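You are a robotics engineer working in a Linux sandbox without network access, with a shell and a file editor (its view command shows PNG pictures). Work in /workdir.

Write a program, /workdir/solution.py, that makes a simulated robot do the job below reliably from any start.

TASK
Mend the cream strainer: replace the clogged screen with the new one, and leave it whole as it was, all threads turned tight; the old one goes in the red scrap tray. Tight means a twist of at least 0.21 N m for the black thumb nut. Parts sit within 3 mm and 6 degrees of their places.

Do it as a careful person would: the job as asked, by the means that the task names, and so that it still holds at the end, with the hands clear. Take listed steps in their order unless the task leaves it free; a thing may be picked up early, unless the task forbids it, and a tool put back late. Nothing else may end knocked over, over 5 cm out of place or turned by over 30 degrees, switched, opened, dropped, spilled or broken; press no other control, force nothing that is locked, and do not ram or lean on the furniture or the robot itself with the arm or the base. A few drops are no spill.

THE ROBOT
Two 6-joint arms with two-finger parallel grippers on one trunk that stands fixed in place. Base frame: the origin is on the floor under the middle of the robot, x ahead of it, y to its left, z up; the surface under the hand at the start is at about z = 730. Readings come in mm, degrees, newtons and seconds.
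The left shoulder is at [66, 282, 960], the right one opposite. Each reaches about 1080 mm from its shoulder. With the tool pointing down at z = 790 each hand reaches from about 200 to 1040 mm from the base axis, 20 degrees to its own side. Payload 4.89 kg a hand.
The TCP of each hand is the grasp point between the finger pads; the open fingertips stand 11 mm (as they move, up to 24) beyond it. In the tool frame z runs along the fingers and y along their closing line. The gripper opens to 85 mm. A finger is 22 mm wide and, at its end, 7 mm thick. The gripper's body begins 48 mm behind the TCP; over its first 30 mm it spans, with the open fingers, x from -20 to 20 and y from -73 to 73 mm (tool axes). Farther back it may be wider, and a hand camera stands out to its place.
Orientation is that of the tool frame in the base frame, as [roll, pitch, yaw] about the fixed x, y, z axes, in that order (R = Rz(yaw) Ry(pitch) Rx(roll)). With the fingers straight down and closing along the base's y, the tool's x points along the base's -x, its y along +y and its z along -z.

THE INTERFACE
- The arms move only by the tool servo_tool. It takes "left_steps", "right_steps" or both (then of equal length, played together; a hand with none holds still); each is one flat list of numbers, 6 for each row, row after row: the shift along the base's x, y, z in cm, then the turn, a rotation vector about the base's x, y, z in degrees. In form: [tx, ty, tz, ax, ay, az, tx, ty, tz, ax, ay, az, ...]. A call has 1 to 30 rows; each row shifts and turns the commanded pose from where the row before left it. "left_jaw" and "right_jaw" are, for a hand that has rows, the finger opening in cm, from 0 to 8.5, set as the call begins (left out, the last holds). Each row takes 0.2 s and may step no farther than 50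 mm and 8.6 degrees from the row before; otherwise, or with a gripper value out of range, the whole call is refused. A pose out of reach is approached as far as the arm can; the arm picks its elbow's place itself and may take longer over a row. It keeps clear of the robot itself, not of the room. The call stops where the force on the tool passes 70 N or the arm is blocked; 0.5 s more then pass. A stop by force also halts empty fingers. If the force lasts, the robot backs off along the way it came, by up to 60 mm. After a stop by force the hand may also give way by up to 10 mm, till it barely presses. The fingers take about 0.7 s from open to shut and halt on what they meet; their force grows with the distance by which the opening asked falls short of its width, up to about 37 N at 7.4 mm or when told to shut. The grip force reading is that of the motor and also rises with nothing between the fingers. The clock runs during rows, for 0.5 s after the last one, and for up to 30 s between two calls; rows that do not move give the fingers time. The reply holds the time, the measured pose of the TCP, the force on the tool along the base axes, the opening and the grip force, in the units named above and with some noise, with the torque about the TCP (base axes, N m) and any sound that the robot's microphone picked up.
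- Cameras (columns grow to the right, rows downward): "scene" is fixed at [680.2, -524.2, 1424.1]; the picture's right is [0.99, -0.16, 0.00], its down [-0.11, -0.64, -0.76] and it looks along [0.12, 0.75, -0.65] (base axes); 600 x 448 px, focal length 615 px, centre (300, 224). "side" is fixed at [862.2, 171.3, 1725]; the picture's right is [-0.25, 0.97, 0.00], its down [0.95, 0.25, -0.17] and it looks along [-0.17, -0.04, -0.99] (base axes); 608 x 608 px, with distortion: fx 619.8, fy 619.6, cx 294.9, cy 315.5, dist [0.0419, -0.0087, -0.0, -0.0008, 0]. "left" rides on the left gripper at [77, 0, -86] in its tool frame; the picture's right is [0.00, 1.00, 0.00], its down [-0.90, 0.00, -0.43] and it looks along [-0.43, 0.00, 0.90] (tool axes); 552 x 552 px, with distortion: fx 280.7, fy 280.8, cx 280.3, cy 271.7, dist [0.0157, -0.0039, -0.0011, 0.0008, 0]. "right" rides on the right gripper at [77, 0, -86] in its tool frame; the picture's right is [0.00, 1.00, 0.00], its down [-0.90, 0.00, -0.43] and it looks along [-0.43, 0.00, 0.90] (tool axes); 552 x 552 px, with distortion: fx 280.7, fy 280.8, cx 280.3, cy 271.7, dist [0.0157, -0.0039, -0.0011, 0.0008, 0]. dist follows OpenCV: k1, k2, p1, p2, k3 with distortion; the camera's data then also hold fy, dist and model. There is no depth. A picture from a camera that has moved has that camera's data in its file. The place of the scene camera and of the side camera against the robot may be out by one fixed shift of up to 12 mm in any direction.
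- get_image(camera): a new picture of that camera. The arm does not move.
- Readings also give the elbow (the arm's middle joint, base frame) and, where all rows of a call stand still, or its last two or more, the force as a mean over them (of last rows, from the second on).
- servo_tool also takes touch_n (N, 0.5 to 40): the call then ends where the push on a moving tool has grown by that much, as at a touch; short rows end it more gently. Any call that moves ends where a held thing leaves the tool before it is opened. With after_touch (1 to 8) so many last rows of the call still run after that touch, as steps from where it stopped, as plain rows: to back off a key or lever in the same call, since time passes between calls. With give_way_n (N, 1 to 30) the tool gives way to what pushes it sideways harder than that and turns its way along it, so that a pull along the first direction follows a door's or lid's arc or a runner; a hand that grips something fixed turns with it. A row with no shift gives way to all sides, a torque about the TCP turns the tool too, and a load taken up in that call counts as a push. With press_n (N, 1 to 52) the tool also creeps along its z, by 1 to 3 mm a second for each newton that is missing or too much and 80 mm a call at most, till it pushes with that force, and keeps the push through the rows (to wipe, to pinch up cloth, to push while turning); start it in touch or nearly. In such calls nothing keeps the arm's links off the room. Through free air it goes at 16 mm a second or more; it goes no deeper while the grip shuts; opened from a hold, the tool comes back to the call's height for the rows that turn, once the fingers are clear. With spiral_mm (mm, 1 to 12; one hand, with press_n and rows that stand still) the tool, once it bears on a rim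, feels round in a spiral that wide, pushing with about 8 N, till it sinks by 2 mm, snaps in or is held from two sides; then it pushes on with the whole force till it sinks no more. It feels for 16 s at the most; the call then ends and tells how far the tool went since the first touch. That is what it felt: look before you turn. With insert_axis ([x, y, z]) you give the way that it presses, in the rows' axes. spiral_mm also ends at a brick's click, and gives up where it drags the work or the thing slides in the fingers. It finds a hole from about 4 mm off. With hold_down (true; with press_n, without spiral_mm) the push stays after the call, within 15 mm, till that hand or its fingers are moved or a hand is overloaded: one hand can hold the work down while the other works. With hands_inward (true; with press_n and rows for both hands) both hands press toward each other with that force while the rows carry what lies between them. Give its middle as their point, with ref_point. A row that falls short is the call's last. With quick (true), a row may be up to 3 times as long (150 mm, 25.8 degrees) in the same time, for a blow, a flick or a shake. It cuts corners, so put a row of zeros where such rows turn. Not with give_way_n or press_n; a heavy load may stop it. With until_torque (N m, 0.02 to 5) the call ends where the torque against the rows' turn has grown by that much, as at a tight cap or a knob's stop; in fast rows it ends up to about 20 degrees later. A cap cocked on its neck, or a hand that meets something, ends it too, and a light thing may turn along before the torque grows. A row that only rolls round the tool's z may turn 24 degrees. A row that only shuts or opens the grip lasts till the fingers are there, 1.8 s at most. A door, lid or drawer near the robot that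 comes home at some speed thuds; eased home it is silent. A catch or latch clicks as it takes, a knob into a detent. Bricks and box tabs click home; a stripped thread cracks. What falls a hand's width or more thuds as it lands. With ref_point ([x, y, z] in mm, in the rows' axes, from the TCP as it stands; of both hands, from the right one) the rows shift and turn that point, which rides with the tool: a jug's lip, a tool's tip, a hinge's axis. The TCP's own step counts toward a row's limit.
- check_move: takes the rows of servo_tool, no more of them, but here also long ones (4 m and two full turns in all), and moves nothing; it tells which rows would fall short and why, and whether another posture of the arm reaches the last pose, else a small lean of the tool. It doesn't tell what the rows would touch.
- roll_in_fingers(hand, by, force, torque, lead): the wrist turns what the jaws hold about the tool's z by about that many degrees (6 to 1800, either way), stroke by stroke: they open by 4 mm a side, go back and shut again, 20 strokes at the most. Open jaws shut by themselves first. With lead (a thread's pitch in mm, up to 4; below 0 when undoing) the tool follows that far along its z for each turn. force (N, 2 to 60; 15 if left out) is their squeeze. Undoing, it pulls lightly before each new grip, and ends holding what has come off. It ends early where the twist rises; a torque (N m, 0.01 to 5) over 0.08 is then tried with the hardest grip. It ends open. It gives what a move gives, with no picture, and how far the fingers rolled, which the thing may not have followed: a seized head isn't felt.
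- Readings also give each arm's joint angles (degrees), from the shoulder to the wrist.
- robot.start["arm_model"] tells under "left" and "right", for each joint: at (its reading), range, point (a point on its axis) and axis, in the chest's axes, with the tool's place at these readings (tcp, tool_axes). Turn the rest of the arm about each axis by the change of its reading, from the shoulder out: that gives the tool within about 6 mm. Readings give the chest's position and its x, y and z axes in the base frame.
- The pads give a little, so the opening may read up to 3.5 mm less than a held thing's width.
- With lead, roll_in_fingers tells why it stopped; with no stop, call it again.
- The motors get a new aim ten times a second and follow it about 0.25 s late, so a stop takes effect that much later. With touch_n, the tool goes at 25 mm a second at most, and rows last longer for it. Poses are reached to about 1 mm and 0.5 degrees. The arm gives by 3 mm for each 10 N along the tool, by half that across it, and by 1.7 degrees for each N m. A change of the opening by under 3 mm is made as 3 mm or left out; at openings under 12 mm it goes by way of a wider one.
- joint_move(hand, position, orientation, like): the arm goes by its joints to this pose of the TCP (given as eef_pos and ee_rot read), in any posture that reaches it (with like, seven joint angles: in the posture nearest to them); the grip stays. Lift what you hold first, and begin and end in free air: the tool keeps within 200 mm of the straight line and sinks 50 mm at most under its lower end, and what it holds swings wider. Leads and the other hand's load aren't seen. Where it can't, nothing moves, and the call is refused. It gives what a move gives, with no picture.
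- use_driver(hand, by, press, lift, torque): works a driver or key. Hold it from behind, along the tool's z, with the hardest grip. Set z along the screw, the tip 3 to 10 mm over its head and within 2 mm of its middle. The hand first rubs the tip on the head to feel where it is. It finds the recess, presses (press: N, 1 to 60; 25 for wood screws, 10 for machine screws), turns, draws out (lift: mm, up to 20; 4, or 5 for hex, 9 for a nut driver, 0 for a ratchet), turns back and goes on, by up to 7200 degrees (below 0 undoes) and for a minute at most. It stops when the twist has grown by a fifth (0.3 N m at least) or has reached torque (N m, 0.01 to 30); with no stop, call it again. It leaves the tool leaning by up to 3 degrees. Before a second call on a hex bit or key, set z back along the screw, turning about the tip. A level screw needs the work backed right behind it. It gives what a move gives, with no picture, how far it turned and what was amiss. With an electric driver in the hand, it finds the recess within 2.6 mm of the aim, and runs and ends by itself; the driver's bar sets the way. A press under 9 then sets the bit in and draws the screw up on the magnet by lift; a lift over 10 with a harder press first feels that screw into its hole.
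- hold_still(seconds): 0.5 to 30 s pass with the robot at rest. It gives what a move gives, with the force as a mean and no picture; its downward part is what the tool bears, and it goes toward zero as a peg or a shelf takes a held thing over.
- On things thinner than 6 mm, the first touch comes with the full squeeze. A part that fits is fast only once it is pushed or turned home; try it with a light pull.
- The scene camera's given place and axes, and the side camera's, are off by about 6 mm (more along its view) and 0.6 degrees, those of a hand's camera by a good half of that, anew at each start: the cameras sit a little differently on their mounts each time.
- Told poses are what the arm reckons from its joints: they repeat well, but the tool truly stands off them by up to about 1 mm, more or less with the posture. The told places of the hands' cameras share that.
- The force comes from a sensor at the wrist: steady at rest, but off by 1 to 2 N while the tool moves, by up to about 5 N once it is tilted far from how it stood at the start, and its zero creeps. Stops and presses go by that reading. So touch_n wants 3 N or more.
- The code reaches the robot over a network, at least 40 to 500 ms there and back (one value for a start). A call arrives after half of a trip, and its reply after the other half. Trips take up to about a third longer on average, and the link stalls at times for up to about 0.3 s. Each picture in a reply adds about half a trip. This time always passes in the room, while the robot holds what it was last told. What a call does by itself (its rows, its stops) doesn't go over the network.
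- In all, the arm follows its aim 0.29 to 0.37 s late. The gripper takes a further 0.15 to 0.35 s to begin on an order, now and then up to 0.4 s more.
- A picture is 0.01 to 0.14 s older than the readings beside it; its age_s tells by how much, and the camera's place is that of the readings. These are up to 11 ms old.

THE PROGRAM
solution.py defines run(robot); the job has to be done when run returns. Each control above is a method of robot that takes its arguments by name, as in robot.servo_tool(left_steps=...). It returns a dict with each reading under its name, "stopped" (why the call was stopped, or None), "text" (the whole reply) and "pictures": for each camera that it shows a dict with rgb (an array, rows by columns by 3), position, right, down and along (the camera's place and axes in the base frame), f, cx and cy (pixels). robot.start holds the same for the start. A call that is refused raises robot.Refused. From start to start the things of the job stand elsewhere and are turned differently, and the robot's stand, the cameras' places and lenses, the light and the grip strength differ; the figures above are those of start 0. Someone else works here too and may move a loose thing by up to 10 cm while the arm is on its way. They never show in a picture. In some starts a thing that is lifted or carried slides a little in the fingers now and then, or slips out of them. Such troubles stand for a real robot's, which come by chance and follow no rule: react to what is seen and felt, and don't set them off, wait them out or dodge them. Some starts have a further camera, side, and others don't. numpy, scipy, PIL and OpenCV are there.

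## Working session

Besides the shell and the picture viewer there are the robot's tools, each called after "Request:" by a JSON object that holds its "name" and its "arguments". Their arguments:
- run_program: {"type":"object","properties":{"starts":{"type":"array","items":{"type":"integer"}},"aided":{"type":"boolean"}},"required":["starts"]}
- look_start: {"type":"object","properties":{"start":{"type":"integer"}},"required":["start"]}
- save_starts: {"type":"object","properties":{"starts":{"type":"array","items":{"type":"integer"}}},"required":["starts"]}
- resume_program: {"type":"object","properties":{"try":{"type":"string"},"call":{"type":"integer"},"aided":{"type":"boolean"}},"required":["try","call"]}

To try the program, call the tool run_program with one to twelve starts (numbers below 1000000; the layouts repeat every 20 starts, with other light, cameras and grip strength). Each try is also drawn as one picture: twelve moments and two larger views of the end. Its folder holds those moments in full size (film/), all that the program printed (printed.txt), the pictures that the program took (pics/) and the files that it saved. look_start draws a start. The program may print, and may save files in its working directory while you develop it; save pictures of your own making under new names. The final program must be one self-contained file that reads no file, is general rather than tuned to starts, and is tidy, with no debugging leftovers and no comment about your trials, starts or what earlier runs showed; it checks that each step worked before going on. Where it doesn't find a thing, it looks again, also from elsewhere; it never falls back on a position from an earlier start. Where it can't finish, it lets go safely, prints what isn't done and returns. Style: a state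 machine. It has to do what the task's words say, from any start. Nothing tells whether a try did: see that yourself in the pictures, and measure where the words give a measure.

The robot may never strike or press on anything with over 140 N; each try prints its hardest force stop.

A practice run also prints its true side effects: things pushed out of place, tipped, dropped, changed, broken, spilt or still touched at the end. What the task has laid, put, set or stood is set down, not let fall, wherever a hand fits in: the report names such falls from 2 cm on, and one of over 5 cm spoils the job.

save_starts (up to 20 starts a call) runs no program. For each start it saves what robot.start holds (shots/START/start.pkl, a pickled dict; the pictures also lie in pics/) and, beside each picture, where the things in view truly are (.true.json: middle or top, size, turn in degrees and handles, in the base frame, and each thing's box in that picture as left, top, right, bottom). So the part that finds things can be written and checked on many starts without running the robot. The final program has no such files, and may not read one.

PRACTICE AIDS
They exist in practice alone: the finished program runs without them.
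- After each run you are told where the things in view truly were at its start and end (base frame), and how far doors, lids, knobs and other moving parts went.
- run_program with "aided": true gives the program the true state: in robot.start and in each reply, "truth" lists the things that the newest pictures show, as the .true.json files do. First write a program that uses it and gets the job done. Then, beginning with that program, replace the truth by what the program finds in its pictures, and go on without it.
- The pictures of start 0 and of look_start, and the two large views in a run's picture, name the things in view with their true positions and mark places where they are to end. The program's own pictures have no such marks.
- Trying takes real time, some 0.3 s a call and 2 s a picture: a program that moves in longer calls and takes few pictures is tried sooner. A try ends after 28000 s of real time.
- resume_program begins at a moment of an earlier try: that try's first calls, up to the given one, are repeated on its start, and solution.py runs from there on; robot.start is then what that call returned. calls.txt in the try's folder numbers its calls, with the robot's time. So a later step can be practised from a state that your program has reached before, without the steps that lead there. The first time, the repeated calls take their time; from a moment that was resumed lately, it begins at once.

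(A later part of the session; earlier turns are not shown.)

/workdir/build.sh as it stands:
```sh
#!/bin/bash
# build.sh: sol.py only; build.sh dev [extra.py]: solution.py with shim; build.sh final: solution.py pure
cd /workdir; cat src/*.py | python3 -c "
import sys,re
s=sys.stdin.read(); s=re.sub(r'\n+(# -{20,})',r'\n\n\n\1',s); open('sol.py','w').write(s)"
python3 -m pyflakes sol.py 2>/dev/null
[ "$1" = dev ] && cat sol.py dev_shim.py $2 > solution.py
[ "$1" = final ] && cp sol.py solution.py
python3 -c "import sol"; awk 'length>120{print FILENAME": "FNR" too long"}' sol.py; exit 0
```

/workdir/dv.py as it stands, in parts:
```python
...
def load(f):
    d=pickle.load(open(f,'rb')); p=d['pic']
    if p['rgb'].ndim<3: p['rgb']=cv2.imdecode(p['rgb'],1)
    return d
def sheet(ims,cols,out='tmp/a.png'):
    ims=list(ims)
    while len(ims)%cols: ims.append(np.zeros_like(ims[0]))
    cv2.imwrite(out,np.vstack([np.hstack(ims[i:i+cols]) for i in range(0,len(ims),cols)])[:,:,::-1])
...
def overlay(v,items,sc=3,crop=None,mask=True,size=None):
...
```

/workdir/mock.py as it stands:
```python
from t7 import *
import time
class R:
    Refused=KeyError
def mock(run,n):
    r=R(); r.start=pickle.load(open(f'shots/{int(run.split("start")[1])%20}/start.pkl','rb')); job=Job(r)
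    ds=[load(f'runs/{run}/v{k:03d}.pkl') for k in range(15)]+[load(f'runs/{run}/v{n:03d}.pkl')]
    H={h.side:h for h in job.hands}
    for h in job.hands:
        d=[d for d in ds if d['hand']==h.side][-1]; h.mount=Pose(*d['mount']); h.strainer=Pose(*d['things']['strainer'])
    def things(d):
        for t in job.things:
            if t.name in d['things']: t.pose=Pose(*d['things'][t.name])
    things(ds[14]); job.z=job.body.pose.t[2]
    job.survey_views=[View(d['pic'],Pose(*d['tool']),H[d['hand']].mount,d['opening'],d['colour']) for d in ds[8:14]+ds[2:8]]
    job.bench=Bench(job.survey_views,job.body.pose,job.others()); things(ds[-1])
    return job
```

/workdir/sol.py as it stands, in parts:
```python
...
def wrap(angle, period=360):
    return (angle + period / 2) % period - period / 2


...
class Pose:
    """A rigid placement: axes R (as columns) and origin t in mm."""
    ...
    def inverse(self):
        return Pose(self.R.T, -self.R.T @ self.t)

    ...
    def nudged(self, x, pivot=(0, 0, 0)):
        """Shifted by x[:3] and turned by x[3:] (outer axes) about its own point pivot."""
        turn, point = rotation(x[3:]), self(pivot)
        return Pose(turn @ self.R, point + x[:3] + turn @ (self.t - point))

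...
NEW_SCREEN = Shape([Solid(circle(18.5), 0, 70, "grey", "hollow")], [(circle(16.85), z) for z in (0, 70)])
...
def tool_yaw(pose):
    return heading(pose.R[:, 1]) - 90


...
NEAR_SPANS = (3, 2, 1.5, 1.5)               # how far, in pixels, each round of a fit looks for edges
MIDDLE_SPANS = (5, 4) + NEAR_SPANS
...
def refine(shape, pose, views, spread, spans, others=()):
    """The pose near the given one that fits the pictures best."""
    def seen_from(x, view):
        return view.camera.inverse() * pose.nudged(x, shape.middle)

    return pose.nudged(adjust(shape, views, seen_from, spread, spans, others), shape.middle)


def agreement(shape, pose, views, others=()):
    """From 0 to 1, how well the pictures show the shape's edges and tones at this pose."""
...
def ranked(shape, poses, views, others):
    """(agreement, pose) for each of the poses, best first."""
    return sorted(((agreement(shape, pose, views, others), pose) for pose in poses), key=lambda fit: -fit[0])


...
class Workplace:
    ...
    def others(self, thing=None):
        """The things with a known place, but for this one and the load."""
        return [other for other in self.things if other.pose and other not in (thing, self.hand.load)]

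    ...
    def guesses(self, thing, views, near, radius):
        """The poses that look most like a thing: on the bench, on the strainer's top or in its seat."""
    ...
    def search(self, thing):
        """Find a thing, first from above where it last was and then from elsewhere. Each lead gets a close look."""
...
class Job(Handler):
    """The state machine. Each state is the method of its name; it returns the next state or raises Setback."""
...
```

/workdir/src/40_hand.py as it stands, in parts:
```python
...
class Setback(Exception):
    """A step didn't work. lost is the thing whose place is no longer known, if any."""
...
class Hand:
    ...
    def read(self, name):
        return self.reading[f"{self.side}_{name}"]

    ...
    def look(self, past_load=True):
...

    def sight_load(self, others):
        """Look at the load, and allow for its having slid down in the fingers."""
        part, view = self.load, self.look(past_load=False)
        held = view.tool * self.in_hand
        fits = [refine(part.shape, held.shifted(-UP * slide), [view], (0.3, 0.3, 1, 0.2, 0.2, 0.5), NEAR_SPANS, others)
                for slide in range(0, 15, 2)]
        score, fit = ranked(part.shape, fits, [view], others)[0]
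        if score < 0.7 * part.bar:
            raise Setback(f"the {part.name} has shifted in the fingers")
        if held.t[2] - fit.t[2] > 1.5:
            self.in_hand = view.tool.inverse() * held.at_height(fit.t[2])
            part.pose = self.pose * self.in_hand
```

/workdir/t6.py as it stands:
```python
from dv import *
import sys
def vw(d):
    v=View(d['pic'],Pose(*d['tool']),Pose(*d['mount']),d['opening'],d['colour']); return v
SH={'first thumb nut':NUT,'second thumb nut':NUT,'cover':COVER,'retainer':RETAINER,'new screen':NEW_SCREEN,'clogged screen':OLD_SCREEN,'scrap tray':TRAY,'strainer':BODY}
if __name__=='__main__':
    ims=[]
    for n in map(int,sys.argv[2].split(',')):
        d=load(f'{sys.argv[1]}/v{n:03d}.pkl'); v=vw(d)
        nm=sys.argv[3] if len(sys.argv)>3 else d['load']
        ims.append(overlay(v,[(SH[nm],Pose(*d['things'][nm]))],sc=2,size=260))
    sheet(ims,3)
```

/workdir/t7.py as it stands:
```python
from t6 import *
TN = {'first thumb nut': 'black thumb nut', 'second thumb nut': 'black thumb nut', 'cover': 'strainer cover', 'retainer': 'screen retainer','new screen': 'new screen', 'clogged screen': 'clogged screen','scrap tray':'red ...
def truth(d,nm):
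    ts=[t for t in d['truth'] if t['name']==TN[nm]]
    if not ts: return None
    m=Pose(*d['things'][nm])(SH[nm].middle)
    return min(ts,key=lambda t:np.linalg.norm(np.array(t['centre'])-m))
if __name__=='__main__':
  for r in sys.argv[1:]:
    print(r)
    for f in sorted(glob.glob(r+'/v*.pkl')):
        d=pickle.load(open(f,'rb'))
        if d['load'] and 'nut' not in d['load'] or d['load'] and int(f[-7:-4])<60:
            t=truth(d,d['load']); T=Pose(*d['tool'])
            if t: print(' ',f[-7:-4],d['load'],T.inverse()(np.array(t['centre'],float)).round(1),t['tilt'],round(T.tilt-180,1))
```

```bash
cd /workdir && awk '/STATE FIT_COVER/{f=1} /STATE FIT_NUTS/{f=0} f' runs/015_start8/log.txt | cut -c1-210
```

```text
 468.2 STATE FIT_COVER
 469.8   212 l 3 [0.0, 0.0, 23.4, 0.0, 0.0, 0.0]  -> [699.7, -45.6, 875.9] [-179.5, -0.3, -90.1] F [-0.1, 0.5, 0.2] Mz -0.01 o 26.3 j7 116.2  
 471.8   213 l 6 [-87.0, 156.4, -0.0, 0.3, 0.5, -0.2] {'left_jaw': 5.9} -> [612.0, 110.8, 875.4] [-180.0, 0.2, -90.1] F [0.1, 0.0, 0.3] Mz -0.02 o 59.6 j7 107.0  
 471.8 CONFIRM 37 cover [0.93, 0.93] ERR [0.1, 0.1, -0.0] tilt 0/0 yaw 90.0/-90.0
 476.3   215 l 17 [1.1, -0.7, -84.3, -0.2, 0.0, 0.1] {'touch_n': 5} -> [614.0, 111.0, 790.8] [-180.0, 0.3, -90.1] F [0.1, 0.0, 0.4] Mz 0.0 o 59.6 j7 107.0  
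 476.3 CONFIRM 38 cover [0.86, 0.86] ERR [0.1, 0.1, -0.0] tilt 0/0 yaw 89.8/-90.0
 478.7   217 l 7 [-0.9, -0.9, -25.8, -0.3, 0.0, -0.1] {'touch_n': 5} -> [612.9, 110.6, 764.6] [180.0, -0.2, -90.1] F [-0.3, 0.7, 0.7] Mz 0.0 o 59.6 j7 106.9  
 478.7 CONFIRM 39 cover [0.83, 0.83] ERR [0.4, 0.1, -0.0] tilt 0/0 yaw 89.8/-90.0
 480.1   219 l 2 [0.3, -0.3, 0.2, 0.1, -0.0, -0.1]  -> [613.9, 110.1, 764.7] [180.0, -0.2, -90.1] F [-0.1, 0.1, 0.3] Mz -0.01 o 59.6 j7 106.9  
 481.3   220 l 2 [-0.3, -0.0, 0.2, 0.1, -0.0, -0.1]  -> [613.9, 110.1, 764.7] [180.0, -0.2, -90.1] F [-0.1, 0.1, 0.6] Mz -0.02 o 59.6 j7 106.9  
 482.8   221 l 1 [0.0, 0.0, 0.0, 0.0, 0.0, 0.0] {'left_jaw': 3.6} -> [613.8, 110.1, 764.6] [180.0, -0.2, -90.1] F [0.2, 0.4, 0.4] Mz -0.01 o 48.1 j7 106.9  
 484.0   222 l 2 [0.0, 0.0, 6.0, 0.0, 0.0, 0.0] {'touch_n': 12} -> [613.4, 110.0, 769.7] [180.0, -0.2, -90.1] F [0.0, 0.2, -3.6] Mz -0.02 o 48.1 j7 106.9  
 486.1   223 l 7 [0.0, 0.0, 116.3, 0.0, 0.0, 0.0]  -> [613.0, 110.3, 887.7] [180.0, -0.2, -90.1] F [0.1, 0.0, -4.0] Mz -0.02 o 48.1 j7 106.9  
 488.7   224 l 9 [86.7, -155.4, -1.7, 0.0, 0.0, 0.1]  -> [699.7, -45.2, 885.9] [180.0, -0.2, -90.1] F [-0.1, 0.5, -3.4] Mz -0.01 o 48.1 j7 116.1  
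 490.0   225 l 3 [0.0, 0.1, -13.3, 0.0, 0.0, 0.1]  -> [699.7, -45.1, 872.7] [180.0, -0.2, -90.1] F [-0.1, 0.6, -2.9] Mz 0.0 o 48.1 j7 116.1  
 490.0 SIGHT 40 cover [0.31, 0.61, 0.6, 0.6, 0.36, 0.34, 0.31, 0.32] in_hand [-0.1, -0.0, 38.5] ERR [-0.3, -0.1, 0.2] tilt 0/0 yaw 89.8/-87.0
 491.6   227 l 2 [0.0, -0.0, -0.7, 0.0, 0.0, 0.0]  -> [699.7, -45.0, 872.6] [180.0, -0.2, -90.1] F [0.0, 0.7, -3.5] Mz -0.01 o 48.1 j7 116.1  
 492.7   228 l 2 [0.0, -0.1, -0.7, 0.0, 0.0, 0.0]  -> [700.1, -45.3, 871.3] [180.0, -0.2, -90.1] F [0.2, 0.0, -2.8] Mz -0.01 o 48.1 j7 116.1  
 494.7   229 l 22 [0.0, 0.0, -33.0, 0.0, 0.0, 0.0] {'touch_n': 5} -> [700.3, -45.3, 866.8] [180.0, -0.2, -90.1] F [0.2, 0.5, -1.5] Mz -0.01 o 48.1 j7 116.1 row 7 (left hand): the force on the tool changed by as
 495.9   230 l 2 [-0.2, 0.0, 4.5, 0.0, 0.0, 0.0]  -> [699.5, -45.5, 871.1] [180.0, -0.2, -90.1] F [0.1, 0.6, -3.7] Mz -0.01 o 48.1 j7 116.1  
 495.9 SIGHT 41 cover [0.59, 0.59, 0.35, 0.34, 0.34, 0.33, 0.27, 0.29] in_hand [-0.1, -0.0, 38.5] ERR [-0.5, 0.5, 0.6] tilt 0/0 yaw 89.8/-87.0
 497.5   232 l 2 [0.1, -0.5, 0.2, 0.0, 0.0, 0.0]  -> [699.6, -45.5, 871.2] [180.0, -0.2, -90.1] F [-0.1, 0.5, -3.7] Mz -0.01 o 48.1 j7 116.1  
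 498.7   233 l 2 [0.1, -0.5, 0.2, 0.0, 0.0, 0.0]  -> [700.0, -46.3, 871.0] [180.0, -0.2, -90.1] F [0.1, 0.6, -3.3] Mz -0.01 o 48.1 j7 116.2  
 500.7   234 l 22 [0.0, 0.0, -33.0, 0.0, 0.0, 0.0] {'touch_n': 5} -> [700.3, -46.5, 866.7] [180.0, -0.2, -90.1] F [0.1, 0.5, -1.5] Mz 0.0 o 48.1 j7 116.2 row 7 (left hand): the force on the tool changed by as m
 501.8   235 l 2 [-0.3, 0.2, 4.3, 0.0, 0.0, 0.0]  -> [699.0, -45.9, 870.4] [180.0, -0.2, -90.1] F [-0.3, 0.3, -3.5] Mz -0.02 o 48.1 j7 116.2  
 501.8 SIGHT 42 cover [0.58, 0.58, 0.39, 0.3, 0.29, 0.29, 0.27, 0.23] in_hand [-0.1, -0.0, 38.5] ERR [0.0, 0.1, -0.1] tilt 0/0 yaw 89.8/-87.0
 503.5   237 l 2 [0.7, 2.0, 1.1, 0.0, 0.0, 0.1]  -> [700.4, -44.1, 871.7] [180.0, -0.2, -90.1] F [0.0, 0.6, -3.6] Mz -0.02 o 48.1 j7 116.0  
 504.6   238 l 2 [-0.4, 0.1, -0.1, 0.0, 0.0, 0.0]  -> [700.4, -44.1, 871.7] [180.0, -0.2, -90.1] F [-0.1, 0.5, -3.7] Mz -0.02 o 48.1 j7 116.0  
 505.8   239 l 2 [-0.4, 0.1, -0.1, 0.0, 0.0, 0.0]  -> [699.5, -44.4, 871.6] [180.0, -0.2, -90.1] F [-0.1, 0.2, -3.4] Mz -0.02 o 48.1 j7 116.1  
 507.8   240 l 22 [0.0, 0.0, -33.0, 0.0, 0.0, 0.0] {'touch_n': 5} -> [699.5, -44.0, 866.7] [180.0, -0.2, -90.1] F [0.1, 0.3, -1.6] Mz 0.0 o 48.1 j7 116.0 row 7 (left hand): the force on the tool changed by as m
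 508.9   241 l 2 [0.0, -0.4, 4.9, 0.0, 0.0, 0.0]  -> [699.8, -44.1, 871.5] [180.0, -0.2, -90.1] F [0.2, 0.4, -3.5] Mz -0.02 o 48.1 j7 116.0  
 508.9 SIGHT 43 cover [0.56, 0.56, 0.38, 0.31, 0.32, 0.31, 0.29, 0.27] in_hand [-0.1, -0.0, 38.5] ERR [-0.2, -0.1, 0.0] tilt 0/0 yaw 89.8/-87.0
 510.5   243 l 2 [-0.8, -0.6, -0.0, 0.0, 0.0, 0.0]  -> [698.9, -45.2, 871.2] [180.0, -0.2, -90.1] F [0.0, 0.3, -3.4] Mz -0.02 o 48.1 j7 116.1  
 512.5   244 l 22 [0.0, 0.0, -33.0, 0.0, 0.0, 0.0] {'touch_n': 5} -> [698.4, -45.4, 866.0] [-180.0, -0.1, -90.2] F [0.1, 0.4, -1.0] Mz -0.02 o 48.1 j7 116.1 row 7 (left hand): the force on the tool changed by a
 513.9   245 l 3 [0.5, 0.2, 5.2, -0.1, 0.0, 0.1]  -> [698.8, -44.9, 871.1] [-180.0, -0.2, -90.1] F [-0.3, 0.2, -3.7] Mz -0.03 o 48.1 j7 116.1  
 513.9 SIGHT 44 cover [0.58, 0.58, 0.35, 0.35, 0.34, 0.31, 0.34, 0.3] in_hand [-0.1, -0.0, 38.5] ERR [-0.2, 0.1, 0.6] tilt 0/1 yaw 89.8/-87.0
 515.5   247 l 2 [2.1, -0.2, 0.4, 0.0, 0.0, 0.1]  -> [701.1, -44.9, 871.4] [-180.0, -0.2, -89.7] F [-0.1, 0.4, -3.3] Mz -0.02 o 48.1 j7 116.5  
 517.6   248 l 22 [0.0, 0.0, -33.0, 0.0, 0.0, 0.0] {'touch_n': 5} -> [701.7, -45.1, 866.5] [-180.0, -0.3, -89.7] F [0.6, 0.5, -1.5] Mz -0.03 o 48.1 j7 116.5 row 7 (left hand): the force on the tool changed by a
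 518.7   249 l 2 [-0.6, 0.2, 4.9, 0.1, 0.0, 0.0]  -> [700.5, -44.4, 870.8] [179.9, -0.2, -89.6] F [-0.1, 0.1, -3.5] Mz -0.02 o 48.1 j7 116.5  
 518.7 SIGHT 45 cover [0.58, 0.6, 0.39, 0.35, 0.32, 0.33, 0.32, 0.29] in_hand [-0.1, -0.0, 38.5] ERR [0.5, 0.6, 0.3] tilt 0/0 yaw 90.3/-86.0
 520.4   251 l 2 [-0.8, -3.1, 0.7, 0.0, -0.1, -0.4]  -> [699.3, -48.0, 871.7] [-180.0, -0.2, -90.1] F [-0.2, 0.7, -3.5] Mz -0.01 o 48.1 j7 116.3  
 521.5   252 l 2 [0.3, 0.3, -0.1, 0.0, 0.0, 0.0]  -> [700.3, -47.7, 871.8] [-180.0, -0.2, -90.1] F [-0.2, 0.7, -3.4] Mz -0.01 o 48.1 j7 116.3  
 522.6   253 l 2 [-0.3, 0.1, -0.2, 0.0, 0.0, 0.0]  -> [700.3, -47.7, 871.8] [-180.0, -0.2, -90.1] F [-0.4, 0.3, -3.7] Mz -0.02 o 48.1 j7 116.3  
 524.6   254 l 22 [0.0, 0.0, -33.0, 0.0, 0.0, 0.0] {'touch_n': 5} -> [699.9, -47.8, 866.8] [-180.0, -0.1, -90.1] F [-0.1, 0.0, -1.9] Mz -0.03 o 48.1 j7 116.3 row 7 (left hand): the force on the tool changed by 
 525.9   255 l 3 [0.4, 0.1, 5.0, -0.1, 0.0, 0.0]  -> [699.7, -47.6, 871.7] [179.9, -0.2, -90.1] F [0.0, 0.2, -3.7] Mz -0.02 o 48.1 j7 116.3  
 525.9 SIGHT 46 cover [0.55, 0.55, 0.33, 0.32, 0.31, 0.28, 0.3, 0.28] in_hand [-0.1, -0.0, 38.5] ERR [-0.3, 0.4, 0.2] tilt 0/0 yaw 89.8/-87.0
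 527.5   257 l 2 [0.0, 4.9, -0.2, -0.0, -0.1, 0.1]  -> [700.6, -42.3, 871.5] [-180.0, -0.2, -90.1] F [0.2, -0.2, -3.6] Mz -0.03 o 48.1 j7 115.9  
 528.6   258 l 2 [-0.5, -0.3, -0.0, 0.0, 0.0, 0.0]  -> [699.6, -42.7, 871.1] [-180.0, -0.2, -90.1] F [-0.1, 0.2, -3.4] Mz -0.03 o 48.1 j7 115.9  
 530.6   259 l 22 [0.0, 0.0, -33.0, 0.0, 0.0, 0.0] {'touch_n': 5} -> [700.0, -42.7, 866.7] [-180.0, -0.2, -90.1] F [0.3, 0.6, -1.7] Mz 0.01 o 48.1 j7 115.9 row 7 (left hand): the force on the tool changed by as
 531.7   260 l 2 [-0.4, 0.0, 4.4, 0.0, 0.0, 0.0]  -> [699.3, -42.6, 871.1] [-180.0, -0.2, -90.1] F [0.1, 0.4, -3.7] Mz -0.02 o 48.1 j7 116.0  
 531.7 SETBACK the cover won't go home [0.3, 0.28] view 46 None
 531.7 STATE RECOVER
 533.1   261 l 2 [0.0, 0.0, 18.8, 0.0, 0.0, 0.0]  -> [699.3, -42.7, 889.9] [179.9, -0.2, -90.1] F [0.0, 0.2, -3.6] Mz -0.02 o 48.1 j7 116.0  
 535.4   262 l 8 [-32.6, 171.6, -0.0, -0.0, -0.1, -20.0]  -> [666.0, 128.8, 889.8] [-179.9, 0.0, -110.0] F [0.1, 0.2, -3.5] Mz -0.02 o 48.1 j7 84.2  
 541.0   263 l 24 [0.7, 0.1, -116.3, -0.2, 0.2, -0.1] {'touch_n': 5} -> [665.9, 128.6, 774.2] [-179.9, 0.0, -110.0] F [-0.3, 0.6, -3.5] Mz -0.02 o 48.1 j7 84.2  
 543.1   264 l 10 [0.0, 0.0, -15.0, 0.0, 0.0, 0.0] {'touch_n': 5} -> [666.4, 128.6, 768.6] [-179.9, 0.0, -110.0] F [0.0, 0.2, -1.6] Mz -0.01 o 48.1 j7 84.2 row 8 (left hand): the force on the tool changed by as
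 544.5   265 l 1 [0.0, 0.0, 0.0, 0.0, 0.0, 0.0] {'left_jaw': 5.91} -> [666.4, 128.6, 768.6] [-179.9, 0.0, -110.0] F [-0.1, 0.1, 0.5] Mz -0.01 o 59.6 j7 84.2  
 544.5 DOWN [-0.3, -0.3, 0.1]
 544.5 STATE FIT_COVER
 546.6   266 l 7 [0.0, 0.0, 107.1, 0.0, 0.0, 0.0]  -> [666.0, 128.6, 875.5] [179.9, -0.3, -110.0] F [0.1, 0.1, 0.0] Mz -0.03 o 59.6 j7 84.1  
 547.8   267 l 2 [0.7, 0.2, 0.2, 0.2, -0.2, -0.2] {'left_jaw': 5.9} -> [666.9, 128.7, 875.6] [-179.8, -0.1, -110.3] F [-0.4, 0.4, 0.2] Mz -0.03 o 59.6 j7 83.8  
 547.8 CONFIRM 47 cover [0.92, 0.93] ERR [-0.7, 0.3, -0.0] tilt 0/0 yaw 73.5/-107.0
 552.3   269 l 17 [-0.6, -0.4, -84.5, 0.2, 0.2, 3.8] {'touch_n': 5} -> [667.5, 128.7, 790.6] [179.9, -0.1, -106.5] F [0.0, 0.3, -0.3] Mz -0.01 o 59.6 j7 87.6  
 552.3 CONFIRM 48 cover [0.86, 0.86] ERR [-0.7, 0.4, -0.0] tilt 0/0 yaw 73.2/-107.0
 554.7   271 l 7 [-1.2, -0.3, -25.6, 0.1, -0.1, -0.3] {'touch_n': 5} -> [665.2, 128.4, 764.5] [179.9, -0.1, -106.9] F [0.3, -0.1, 0.1] Mz -0.01 o 59.6 j7 87.2  
 554.7 CONFIRM 49 cover [0.84, 0.84] ERR [-0.5, 0.6, -0.0] tilt 0/0 yaw 73.1/-107.0
 556.2   273 l 2 [0.8, 0.1, 0.3, 0.0, -0.1, -0.0]  -> [666.1, 128.8, 764.7] [-179.7, 0.1, -106.9] F [0.2, 0.1, 0.2] Mz -0.01 o 59.6 j7 87.3  
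 557.6   274 l 1 [0.0, 0.0, 0.0, 0.0, 0.0, 0.0] {'left_jaw': 3.6} -> [666.0, 128.8, 764.8] [-179.6, 0.1, -107.0] F [-0.7, 0.1, 0.6] Mz -0.03 o 48.1 j7 87.3  
 558.8   275 l 2 [0.0, 0.0, 6.0, 0.0, 0.0, 0.0] {'touch_n': 12} -> [665.9, 128.7, 769.5] [-179.7, 0.1, -106.9] F [-0.5, 0.4, -3.6] Mz -0.02 o 48.1 j7 87.3  
 560.9   276 l 7 [0.0, 0.0, 116.7, 0.0, 0.0, 0.0]  -> [666.5, 129.1, 888.0] [-179.7, 0.1, -106.9] F [-0.3, 0.3, -4.0] Mz -0.02 o 48.1 j7 87.3  
 563.5   277 l 9 [33.0, -174.2, -1.8, -0.0, -0.1, 16.7]  -> [699.5, -45.6, 886.4] [-179.6, 0.2, -90.1] F [-0.1, 0.5, -3.5] Mz -0.02 o 48.1 j7 116.3  
 564.8   278 l 3 [-0.0, 0.5, -13.6, -0.1, 0.0, -0.1]  -> [699.3, -45.0, 872.2] [-179.6, 0.2, -90.6] F [-0.4, 0.0, -3.0] Mz -0.01 o 48.1 j7 115.8  
 564.8 SIGHT 50 cover [0.87, 0.87, 0.53, 0.41, 0.39, 0.36, 0.25, 0.23] in_hand [0.1, 0.0, 34.8] ERR [0.5, 0.0, 0.4] tilt 0/0 yaw 89.5/-90.0
 566.3   280 l 2 [0.2, -0.1, -4.4, -0.1, 0.0, 0.4]  -> [699.3, -44.8, 868.0] [-179.7, 0.2, -90.1] F [-0.3, 0.2, -3.4] Mz -0.02 o 48.1 j7 116.3  
 571.0   281 l 22 [0.0, 0.0, -33.0, 0.0, 0.0, 0.0] {'touch_n': 5} -> [699.6, -45.2, 842.8] [-179.6, 0.1, -90.1] F [0.5, 0.2, -1.7] Mz -0.01 o 48.1 j7 116.3 row 21 (left hand): the force on the tool changed by a
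 571.0 HOME cover -0.0
 572.1   282 l 1 [0.0, 0.0, 0.0, 0.0, 0.0, 0.0] {'left_jaw': 5.91} -> [699.7, -45.2, 842.8] [-179.6, 0.2, -90.1] F [-0.1, 0.3, 0.6] Mz -0.02 o 59.6 j7 116.3  
 572.1 CONFIRM 51 cover [0.84, 0.84] ERR [-0.3, -0.1, -0.0] tilt 0/0 yaw 90.1/-90.0
```

```bash
cd /workdir && cat > t15.py <<'E'
from t7 import *
for r in sorted(glob.glob('runs/0*')):
    out=[]
    for f in sorted(glob.glob(r+'/v*.pkl')):
        d=pickle.load(open(f,'rb'))
        if d['load'] and d.get('truth'):
            t=truth(d,d['load']); T=Pose(*d['tool'])
            if not t: continue
            c=T.inverse()(np.array(t['centre'],float)); nom={'cover':35-17,'retainer':38-11.2,'new screen':81.5-35,'clogged screen':81.5-35}.get(d['load'],40-18)
            if abs(c[2]-nom)>1.5 or abs(c[0])>1.3 or t['tilt']>1: out.append(f"{f[-7:-4]} {d['load'][:8]} {(c-(0,0,nom)).round(1)} tilt {t['tilt']} yaw {wrap(t['yaw']-tool_yaw(T),180):.0f}")
    if out: print(r,*out[:7],sep='\n   ')
E
python3 t15.py; awk '/STATE FIT_NUTS/{f=1} f' runs/015_start7/log.txt | head -22 | cut -c1-190
```

```text
 575.6 STATE FIT_NUTS
 577.4   259 l 3 [0.0, 0.0, 38.2, 0.0, 0.0, 0.0]  -> [698.6, 4.8, 880.9] [-179.9, 0.1, 90.8] F [-0.1, -0.6, -0.6] Mz 0.01 o 59.6 j7 -66.3  
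 579.5   260 l 7 [-104.3, 3.4, 0.1, 0.1, -0.1, 44.2] {'left_jaw': 3.9} -> [594.5, 8.0, 880.9] [-179.8, -0.2, 135.2] F [0.7, -1.2, 0.2] Mz 0.0 o 39.6 j7 -18.7  
 579.5 CONFIRM 51 first thumb nut [0.9, 0.9] ERR [-1.0, 0.5, -0.3] tilt 0/0 yaw -58.8/-180.0
 584.0   262 l 17 [-1.5, 1.5, -84.7, 0.0, -0.3, -0.2] {'touch_n': 5} -> [593.2, 9.3, 796.0] [-179.9, 0.2, 135.2] F [0.2, -0.5, 0.7] Mz 0.02 o 39.6 j7 -18.8  
 584.0 CONFIRM 52 first thumb nut [0.89, 0.88] ERR [-0.6, 0.2, -0.3] tilt 0/0 yaw -58.8/-180.0
 586.5   264 l 7 [0.2, -0.1, -26.3, 0.2, 0.1, -0.2] {'touch_n': 5} -> [593.2, 9.6, 769.4] [179.7, 0.0, 134.8] F [0.0, -0.5, 0.4] Mz 0.02 o 39.6 j7 -19.0  
 586.5 CONFIRM 53 first thumb nut [0.85, 0.84] ERR [-0.4, 0.1, -0.3] tilt 0/0 yaw -58.8/-180.0
 588.0   266 l 2 [0.2, -0.3, 0.2, -0.1, 0.1, 0.1]  -> [593.1, 9.6, 769.4] [179.7, 0.0, 134.8] F [0.0, -0.8, 0.7] Mz 0.02 o 39.6 j7 -19.0  
 589.2   267 l 2 [0.3, -0.3, 0.2, -0.1, 0.1, 0.1]  -> [593.1, 9.7, 769.4] [179.7, 0.0, 134.8] F [-0.2, -0.5, 0.5] Mz 0.03 o 39.6 j7 -19.0  
 590.5   268 l 1 [0.0, 0.0, 0.0, 0.0, 0.0, 0.0] {'left_jaw': 1.6} -> [593.1, 9.4, 769.4] [-179.8, 0.2, 134.8] F [-0.1, -1.2, 0.6] Mz 0.02 o 26.8 j7 -19.2  
 591.7   269 l 2 [0.0, 0.0, 6.0, 0.0, 0.0, 0.0] {'touch_n': 12} -> [593.6, 9.2, 775.7] [-179.8, 0.2, 134.8] F [-0.3, -0.8, -1.0] Mz -0.01 o 26.8 j7 -19.2  
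 594.1   270 l 8 [0.0, 0.0, 120.7, 0.0, 0.0, 0.0]  -> [593.6, 9.4, 896.5] [-179.8, 0.2, 134.8] F [-0.4, -0.4, -0.5] Mz -0.02 o 26.8 j7 -19.2  
 596.6   271 l 9 [104.9, 54.4, -0.1, 0.0, 0.0, -30.4]  -> [698.5, 63.5, 896.1] [-179.9, -0.2, 104.6] F [-0.4, -0.6, -0.6] Mz 0.0 o 26.8 j7 -56.8  
 599.4   272 l 10 [0.0, 0.0, 0.0, 0.5, -0.6, 211.8]  -> [698.5, 63.4, 896.0] [179.8, 0.3, -43.8] F [0.0, -0.9, -0.3] Mz 0.0 o 26.8 j7 154.8  
 600.7   273 l 3 [0.3, -0.7, -18.6, 0.2, -0.3, -0.0]  -> [699.1, 62.5, 877.7] [-179.6, 0.1, -43.7] F [0.1, -0.7, 0.1] Mz 0.02 o 26.8 j7 155.2  
 600.7 SIGHT 54 first thumb nut [0.83, 0.22, 0.22, 0.15, 0.31, 0.25, 0.16, 0.18] in_hand [-0.5, 0.0, 39.7] ERR [-1.2, 0.0, -3.0] tilt 0/0 yaw 122.7/1.0
 602.3   275 l 2 [-0.3, 0.2, -5.3, -0.1, 0.2, -0.1]  -> [698.2, 62.7, 872.4] [-179.8, 0.5, -43.7] F [0.0, -0.7, -0.1] Mz 0.03 o 26.8 j7 155.2  
 603.5   276 l 2 [0.4, -0.0, -0.0, -0.1, -0.1, -0.1]  -> [699.0, 62.4, 872.1] [-179.8, 0.5, -43.7] F [-0.4, -0.7, -0.4] Mz 0.0 o 26.8 j7 155.2  
 606.8   277 l 14 [0.0, 0.0, -20.0, 0.0, 0.0, 0.0] {'touch_n': 5} -> [699.1, 63.0, 857.9] [-179.8, 0.5, -43.7] F [-0.3, -0.2, 0.8] Mz 0.02 o 26.8 j7 155.1 row 14 (left hand): the force on th
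 606.8 HOME first thumb nut -2.5
 607.8   278 l 1 [0.0, 0.0, -1.5, 0.0, 0.0, 0.0]  -> [699.1, 63.0, 857.9] [-179.8, 0.5, -43.7] F [-0.4, -0.3, 3.0] Mz 0.01 o 26.8 j7 155.1  Traceback (most recent call last):
  File "/workdir/t15.py", line 6, in <module>
    if d['load'] and d.get('truth'):
       ~^^^^^^^^
KeyError: 'load'
```

```bash
cd /workdir && sed -i "s/if d\['load'\] and/if d.get('load') and/" t15.py && python3 t15.py
```

```text
runs/009_start3
   049 cover [-0.1  0.1  3.2] tilt 0 yaw 2
runs/010_start0
   025 retainer [-1.8 -0.1 -0.1] tilt 0 yaw 0
runs/010_start1
   025 retainer [-1.4  0.3  0.7] tilt 0 yaw -15
   036 new scre [ 1.   0.6 -2.6] tilt 0 yaw -19
   037 new scre [ 1.5  0.3 -2.5] tilt 0 yaw -19
runs/010_start12
   025 retainer [-1.5 -0.7 -1.4] tilt 0 yaw -0
   028 clogged  [-1.4  0.9 -1. ] tilt 0 yaw -0
   037 new scre [-0.1 -0.1  4. ] tilt 0 yaw 45
   038 new scre [0.2 0.1 3.7] tilt 2 yaw 45
   039 new scre [ 0.2 -0.6  4.4] tilt 3 yaw 45
   040 new scre [0.6 0.3 3.8] tilt 4 yaw 44
   041 new scre [ 0.4 -0.4  4.2] tilt 9 yaw 45
runs/010_start2
   025 retainer [-1.4  0.3 -0.4] tilt 0 yaw -0
runs/015_start6
   055 first th [1.3 0.1 0.7] tilt 1 yaw -31
runs/015_start7
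   054 first th [ 0.8 -0.5 -2.7] tilt 0 yaw 45
runs/015_start8
   040 cover [-0.3 -0.5  3.6] tilt 0 yaw 3
   041 cover [ 0.7 -0.5  4.3] tilt 0 yaw 3
   042 cover [-0.2 -0.2  3.6] tilt 0 yaw 3
   043 cover [-0.  -0.7  3.5] tilt 0 yaw 3
   044 cover [ 0.4 -0.4  3.8] tilt 1 yaw 3
   045 cover [0.6 0.2 4. ] tilt 0 yaw 4
   046 cover [ 0.1 -0.7  3.4] tilt 0 yaw 3
```

```bash
cd /workdir && python3 - <<'E'
p='src/40_hand.py'; s=open(p).read()
a=s.index("    def sight_load")
s=s[:a]+'''    def sight_load(self, others):
        """Look at the load, and allow for its having slid up or down and turned in the fingers."""
        part, view = self.load, self.look(past_load=False)
        held, turns = view.tool * self.in_hand, (0,) if part.is_round else (-6, -3, 0, 3, 6)
        starts = [held.nudged((0, 0, -slide, 0, 0, turn)) for slide in range(-6, 15, 2) for turn in turns]
        spread = (0.3, 0.3, 1, 0.2, 0.2, 0 if part.is_round else 1.5)
        fits = [refine(part.shape, start, [view], spread, NEAR_SPANS, others) for start in starts]
        score, fit = ranked(part.shape, fits, [view], others)[0]
        if score < 0.7 * part.bar:
            raise Setback(f"the {part.name} has shifted in the fingers")
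        slide, turn = held.t[2] - fit.t[2], wrap(fit.yaw - held.yaw)
        if abs(slide) > 1.5 or abs(turn) > 1.2:
            self.in_hand = view.tool.inverse() * held.nudged((0, 0, -slide, 0, 0, turn))
            part.pose = self.pose * self.in_hand
'''
open(p,'w').write(s)
E
./build.sh; cat > t16.py <<'E'
from mock import *
import re
def fit(job,d):
    part=[t for t in job.things if t.name==d['load']][0]
    for t in job.things:
        if t.name in d['things']: t.pose=Pose(*d['things'][t.name])
    hand=job.hand; view=vw(d); hand.load=part; hand.in_hand=view.tool.inverse()*part.pose
    class H(Hand):
        pose=view.tool
    hand.__class__=H; hand.look=lambda past_load: view
    before=part.pose; part.bar=0.01
    import sol; sc=[]; old=sol.ranked
    def rk(*a):
        r=old(*a); sc.extend(r); return r
    sol.ranked=rk; hand.sight_load(job.others()); sol.ranked=old
    t=truth(d,part.name); c=np.array(t['centre'],float); m=part.shape.middle
    far=[s for s,p in sc if abs(p.t[2]-sc[0][1].t[2])>1.5]
    return f"{part.name[:8]} {sc[0][0]:.2f}/{far[0]:.2f} dz {sc[0][1].t[2]-before.t[2]:.1f} turn {wrap(sc[0][1].yaw-before.yaw):.1f} err {(part.pose(m)-c).round(1)} was {(before(m)-c).round(1)}"+(f" yawerr {wrap(part.pose.yaw-t['yaw'],180):.1f}" if part.name=='cover' else '')
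for run in sys.argv[1:]:
    r=R(); r.start=pickle.load(open('shots/0/start.pkl','rb')); job=Job(r); print(run)
    for l in open(f'runs/{run}/log.txt'):
        m=re.search(r'SIGHT (\d+)',l)
        if m:
            d=load(f'runs/{run}/v{int(m[1]):03d}.pkl')
            if d['load'] and 'clog' not in d['load']: print('  ',m[1],fit(job,d))
E
(python3 t16.py 015_start6 015_start7 009_start3 > tmp/a.txt &  python3 t16.py 015_start8 010_start1 > tmp/b.txt; wait); cat tmp/a.txt tmp/b.txt
```

```text
015_start6
   40 new scre 0.82/0.70 dz -0.0 turn 0.0 err [ 0.2 -0.3  0.8] was [ 0.2 -0.3  0.8]
   45 retainer 0.72/0.59 dz -0.4 turn -0.0 err [-0.4 -0.2  0.6] was [-0.4 -0.2  0.6]
   50 cover 0.87/0.40 dz 0.1 turn 0.1 err [-0.1  0.4  0.9] was [-0.1  0.4  0.9] yawerr 0.4
   55 first th 0.90/0.33 dz -0.9 turn 0.0 err [-0.9  0.8  0.6] was [-0.9  0.8  0.6]
   59 second t 0.82/0.27 dz -1.1 turn 0.0 err [0.1 0.5 0.7] was [0.1 0.5 0.7]
015_start7
   39 new scre 0.83/0.66 dz 0.2 turn -0.0 err [-0.3  0.4 -0.7] was [-0.3  0.4 -0.7]
   44 retainer 0.61/0.41 dz -0.4 turn -0.0 err [-0.8 -0.1 -0.5] was [-0.8 -0.1 -0.5]
   49 cover 0.78/0.41 dz 0.3 turn 0.2 err [-0.6  0.4 -0.3] was [-0.6  0.4 -0.3] yawerr 0.7
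   54 first th 0.84/0.58 dz 2.2 turn -0.0 err [-1.2  0.  -0.9] was [-1.2  0.  -3. ]
   58 second t 0.80/0.68 dz -0.8 turn 0.0 err [-1.1 -0.3 -0.1] was [-1.1 -0.3 -0.1]
009_start3
   16 first th 0.85/0.72 dz -0.5 turn 0.0 err [-0.2 -0.6  1.2] was [-0.2 -0.6  1.2]
   19 second t 0.82/0.24 dz -0.4 turn -0.0 err [-0.1  0.   0. ] was [-0.1  0.   0. ]
   22 cover 0.87/0.42 dz 0.2 turn -0.1 err [0.2 0.2 0.6] was [0.2 0.2 0.6] yawerr -0.2
   25 retainer 0.63/0.59 dz -0.6 turn -0.0 err [ 0.  -0.4 -0.2] was [ 0.  -0.4 -0.2]
   36 new scre 0.93/0.89 dz -1.9 turn -0.0 err [ 0.1 -0.4 -1.4] was [ 0.1 -0.4  0.6]
   37 new scre 0.84/0.80 dz -1.0 turn 0.0 err [-0.5  0.2  0.5] was [-0.5  0.2  0.5]
   42 retainer 0.79/0.45 dz 0.8 turn 0.0 err [-0.  -0.4 -0.2] was [-0.  -0.4 -0.2]
   43 retainer 0.70/0.50 dz 0.9 turn 0.0 err [-0.3 -0.9  0.1] was [-0.3 -0.9  0.1]
   48 cover 0.88/0.38 dz -0.1 turn 0.0 err [0.  0.5 0.6] was [0.  0.5 0.6] yawerr -0.1
   49 cover 0.86/0.59 dz -2.1 turn 2.0 err [0.2 0.2 0.7] was [0.2 0.2 2.8] yawerr -0.1
   54 first th 0.92/0.33 dz -0.5 turn 0.0 err [-0.4 -0.1  0.6] was [-0.4 -0.1  0.6]
   55 first th 0.89/0.38 dz -0.6 turn 0.0 err [ 0.2 -0.3  1. ] was [ 0.2 -0.3  1. ]
   59 second t 0.89/0.36 dz -0.2 turn 0.0 err [-0.3  0.1  0.6] was [-0.3  0.1  0.6]
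   60 second t 0.86/0.68 dz -0.3 turn 0.0 err [-0.1 -0.3  0.2] was [-0.1 -0.3  0.2]
015_start8
   30 new scre 0.78/0.68 dz -1.4 turn -0.0 err [0.9 0.4 0.3] was [0.9 0.4 0.3]
   35 retainer 0.68/0.60 dz 0.3 turn 0.0 err [ 0.4 -0.5  0.1] was [ 0.4 -0.5  0.1]
   40 cover 0.88/0.56 dz -4.1 turn 3.3 err [-0.3 -0.1 -0.1] was [-0.3 -0.1  4.1] yawerr 0.1
   41 cover 0.88/0.57 dz 0.1 turn 3.3 err [-0.5  0.5  0.7] was [-0.5  0.5  0.6] yawerr 0.1
   42 cover 0.88/0.61 dz -0.0 turn 3.4 err [ 0.   0.1 -0.1] was [ 0.   0.1 -0.1] yawerr 0.2
   43 cover 0.87/0.45 dz -0.1 turn 3.3 err [-0.2 -0.1 -0.1] was [-0.2 -0.1  0. ] yawerr 0.0
   44 cover 0.86/0.58 dz -0.3 turn 3.4 err [-0.2  0.1  0.3] was [-0.2  0.1  0.6] yawerr 0.2
   45 cover 0.87/0.48 dz 0.1 turn 3.4 err [0.5 0.6 0.4] was [0.5 0.6 0.3] yawerr -0.4
   46 cover 0.90/0.56 dz -0.6 turn 3.4 err [-0.3  0.4 -0.4] was [-0.3  0.4  0.2] yawerr 0.2
   50 cover 0.87/0.41 dz -0.2 turn 0.2 err [0.5 0.  0.4] was [0.5 0.  0.4] yawerr -0.5
   55 first th 0.87/0.25 dz -1.0 turn -0.0 err [-0.3  1.  -0.2] was [-0.3  1.  -0.2]
   59 second t 0.83/0.24 dz -1.1 turn -0.0 err [ 0.1  1.  -0.4] was [ 0.1  1.  -0.4]
010_start1
   16 first th 0.91/0.58 dz -0.4 turn 0.0 err [-0.3 -0.4  0.7] was [-0.3 -0.4  0.7]
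   19 second t 0.77/0.23 dz -0.8 turn 0.0 err [ 0.3 -0.4  1.2] was [ 0.3 -0.4  1.2]
   22 cover 0.91/0.53 dz -0.2 turn -0.1 err [ 0.7 -0.2  0.5] was [ 0.7 -0.2  0.5] yawerr -0.0
   25 retainer 0.72/0.56 dz -0.5 turn -0.0 err [ 0.7 -0.8 -0.3] was [ 0.7 -0.8 -0.3]
   36 new scre 0.86/0.82 dz 0.1 turn -0.0 err [ 1.4  0.3 -2.4] was [ 1.4  0.3 -2.4]
   37 new scre 0.83/0.76 dz 0.6 turn 0.0 err [ 0.2  1.5 -2.2] was [ 0.2  1.5 -2.2]
   42 retainer 0.76/0.51 dz 0.1 turn -0.0 err [ 0.6 -1.1 -0.3] was [ 0.6 -1.1 -0.3]
   43 retainer 0.63/0.47 dz -0.6 turn -0.0 err [ 0.3 -0.5  0.5] was [ 0.3 -0.5  0.5]
   48 cover 0.88/0.57 dz 0.0 turn 0.1 err [0.6 0.2 0.5] was [0.6 0.2 0.5] yawerr -0.2
   49 cover 0.88/0.45 dz -0.2 turn 0.2 err [0.8 0.4 0.3] was [0.8 0.4 0.3] yawerr -0.1
   54 first th 0.87/0.32 dz -0.4 turn 0.0 err [-0.  -0.2  0.5] was [-0.  -0.2  0.5]
   55 first th 0.89/0.65 dz -0.4 turn -0.0 err [ 0.7 -0.5  0.9] was [ 0.7 -0.5  0.9]
   59 second t 0.86/0.30 dz -0.7 turn 0.0 err [0.8 0.2 0.5] was [0.8 0.2 0.5]
   60 second t 0.81/0.25 dz -0.4 turn -0.0 err [ 0.2 -0.2  0.8] was [ 0.2 -0.2  0.8]
```

```bash
cd /workdir && cat dv.py | head -60; cat > t17.py <<'E'
from mock import *
run='015_start7'
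job=mock(run,14); P=Pose(t=(809.3,-49,job.z)); oth=job.others(job.new_screen)
ims=[]
for v in job.survey_views[:3]:
    p=refine(NEW_SCREEN,P,[v],(2,2,0,0,0,0),MIDDLE_SPANS,oth)
    print(agreement(NEW_SCREEN,P,[v],oth),agreement(NEW_SCREEN,p,[v],oth),p.t)
    ims.append(overlay(v,[(NEW_SCREEN,P)],sc=3,size=130))
print(agreement(NEW_SCREEN,P,job.survey_views[:3],oth))
job.new_screen.pose=None
for g in job.guesses(job.new_screen,job.survey_views[:3],job.body.middle,350): print(g(NEW_SCREEN.middle).round(0),round(g.tilt))
sheet(ims,3)
E
python3 t17.py
```

```text
import pickle,cv2,numpy as np,glob
def load(f):
    d=pickle.load(open(f,'rb')); p=d['pic']
    if p['rgb'].ndim<3: p['rgb']=cv2.imdecode(p['rgb'],1)
    return d
def sheet(ims,cols,out='tmp/a.png'):
    ims=list(ims)
    while len(ims)%cols: ims.append(np.zeros_like(ims[0]))
    cv2.imwrite(out,np.vstack([np.hstack(ims[i:i+cols]) for i in range(0,len(ims),cols)])[:,:,::-1])
import sol
from sol import *
def told_mount(d):
    tool=Pose(Rotation.from_euler('xyz',d['rot'],degrees=True).as_matrix(),d['pos'])
    return tool.inverse()*told_camera(d['pic'])
def avg_mount(ds):
    ms=[told_mount(d) for d in ds]
    return Pose(Rotation.from_matrix([m.R for m in ms]).mean().as_matrix(),np.median([m.t for m in ms],0))
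def mkview(d,told,mount=None,col=None):
    return View(d['pic'],told_camera(d['pic'])*told.inverse(),mount or told,d['opening'],col)
def overlay(v,items,sc=3,crop=None,mask=True,size=None):
    im=(255*(v.rgb/255)**.75).astype('uint8')
    im=cv2.resize(im,None,fx=sc,fy=sc,interpolation=cv2.INTER_CUBIC)
    if mask:
        cs,_=cv2.findContours(cv2.resize(v.open,None,fx=sc,fy=sc,interpolation=cv2.INTER_NEAREST),cv2.RETR_LIST,cv2.CHAIN_APPROX_SIMPLE); cv2.drawContours(im,cs,-1,(0,120,255),1)
    for sh,p in items:
        P,_=sh.edges(p.inverse()(v.camera.t))
        for u in (v.project(p(P))+.5)*sc-.5: cv2.circle(im,(int(round(u[0])),int(round(u[1]))),1 if sc>1.6 else 0,(0,255,0),-1)
    if size is not None:
        c=np.clip(v.project(items[0][1](items[0][0].middle)),size/2,552-size/2).astype(int); crop=(c[0]-size//2,c[1]-size//2,c[0]+size//2,c[1]+size//2)
    if crop: im=im[int(crop[1]*sc):int(crop[1]*sc)+int((crop[3]-crop[1])*sc),int(crop[0]*sc):int(crop[0]*sc)+int((crop[2]-crop[0])*sc)]
    return im
0.5086595227831765 0.5588472613597284 [810.45343612 -46.20753196 729.66923077]
0.3790599315812871 0.3884744869169356 [810.37327049 -49.24013368 729.66923077]
0.4724354076684313 0.6091234619408288 [809.02270054 -47.89876627 729.66923077]
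0.4532931445957483
[699.   5. 787.] 0
[699.   5. 794.] 0
[809. -48. 765.] 0
[673.  27. 748.] 90
[721. -39. 832.] 90
[721. -39. 832.] 90
[673.  27. 748.] 90
[942. -65. 748.] 90
[948.   7. 748.] 90
[925.  46. 748.] 90
[942. -65. 748.] 90
[948.   7. 748.] 90
[827. -70. 748.] 90
[956. -62. 748.] 90
```

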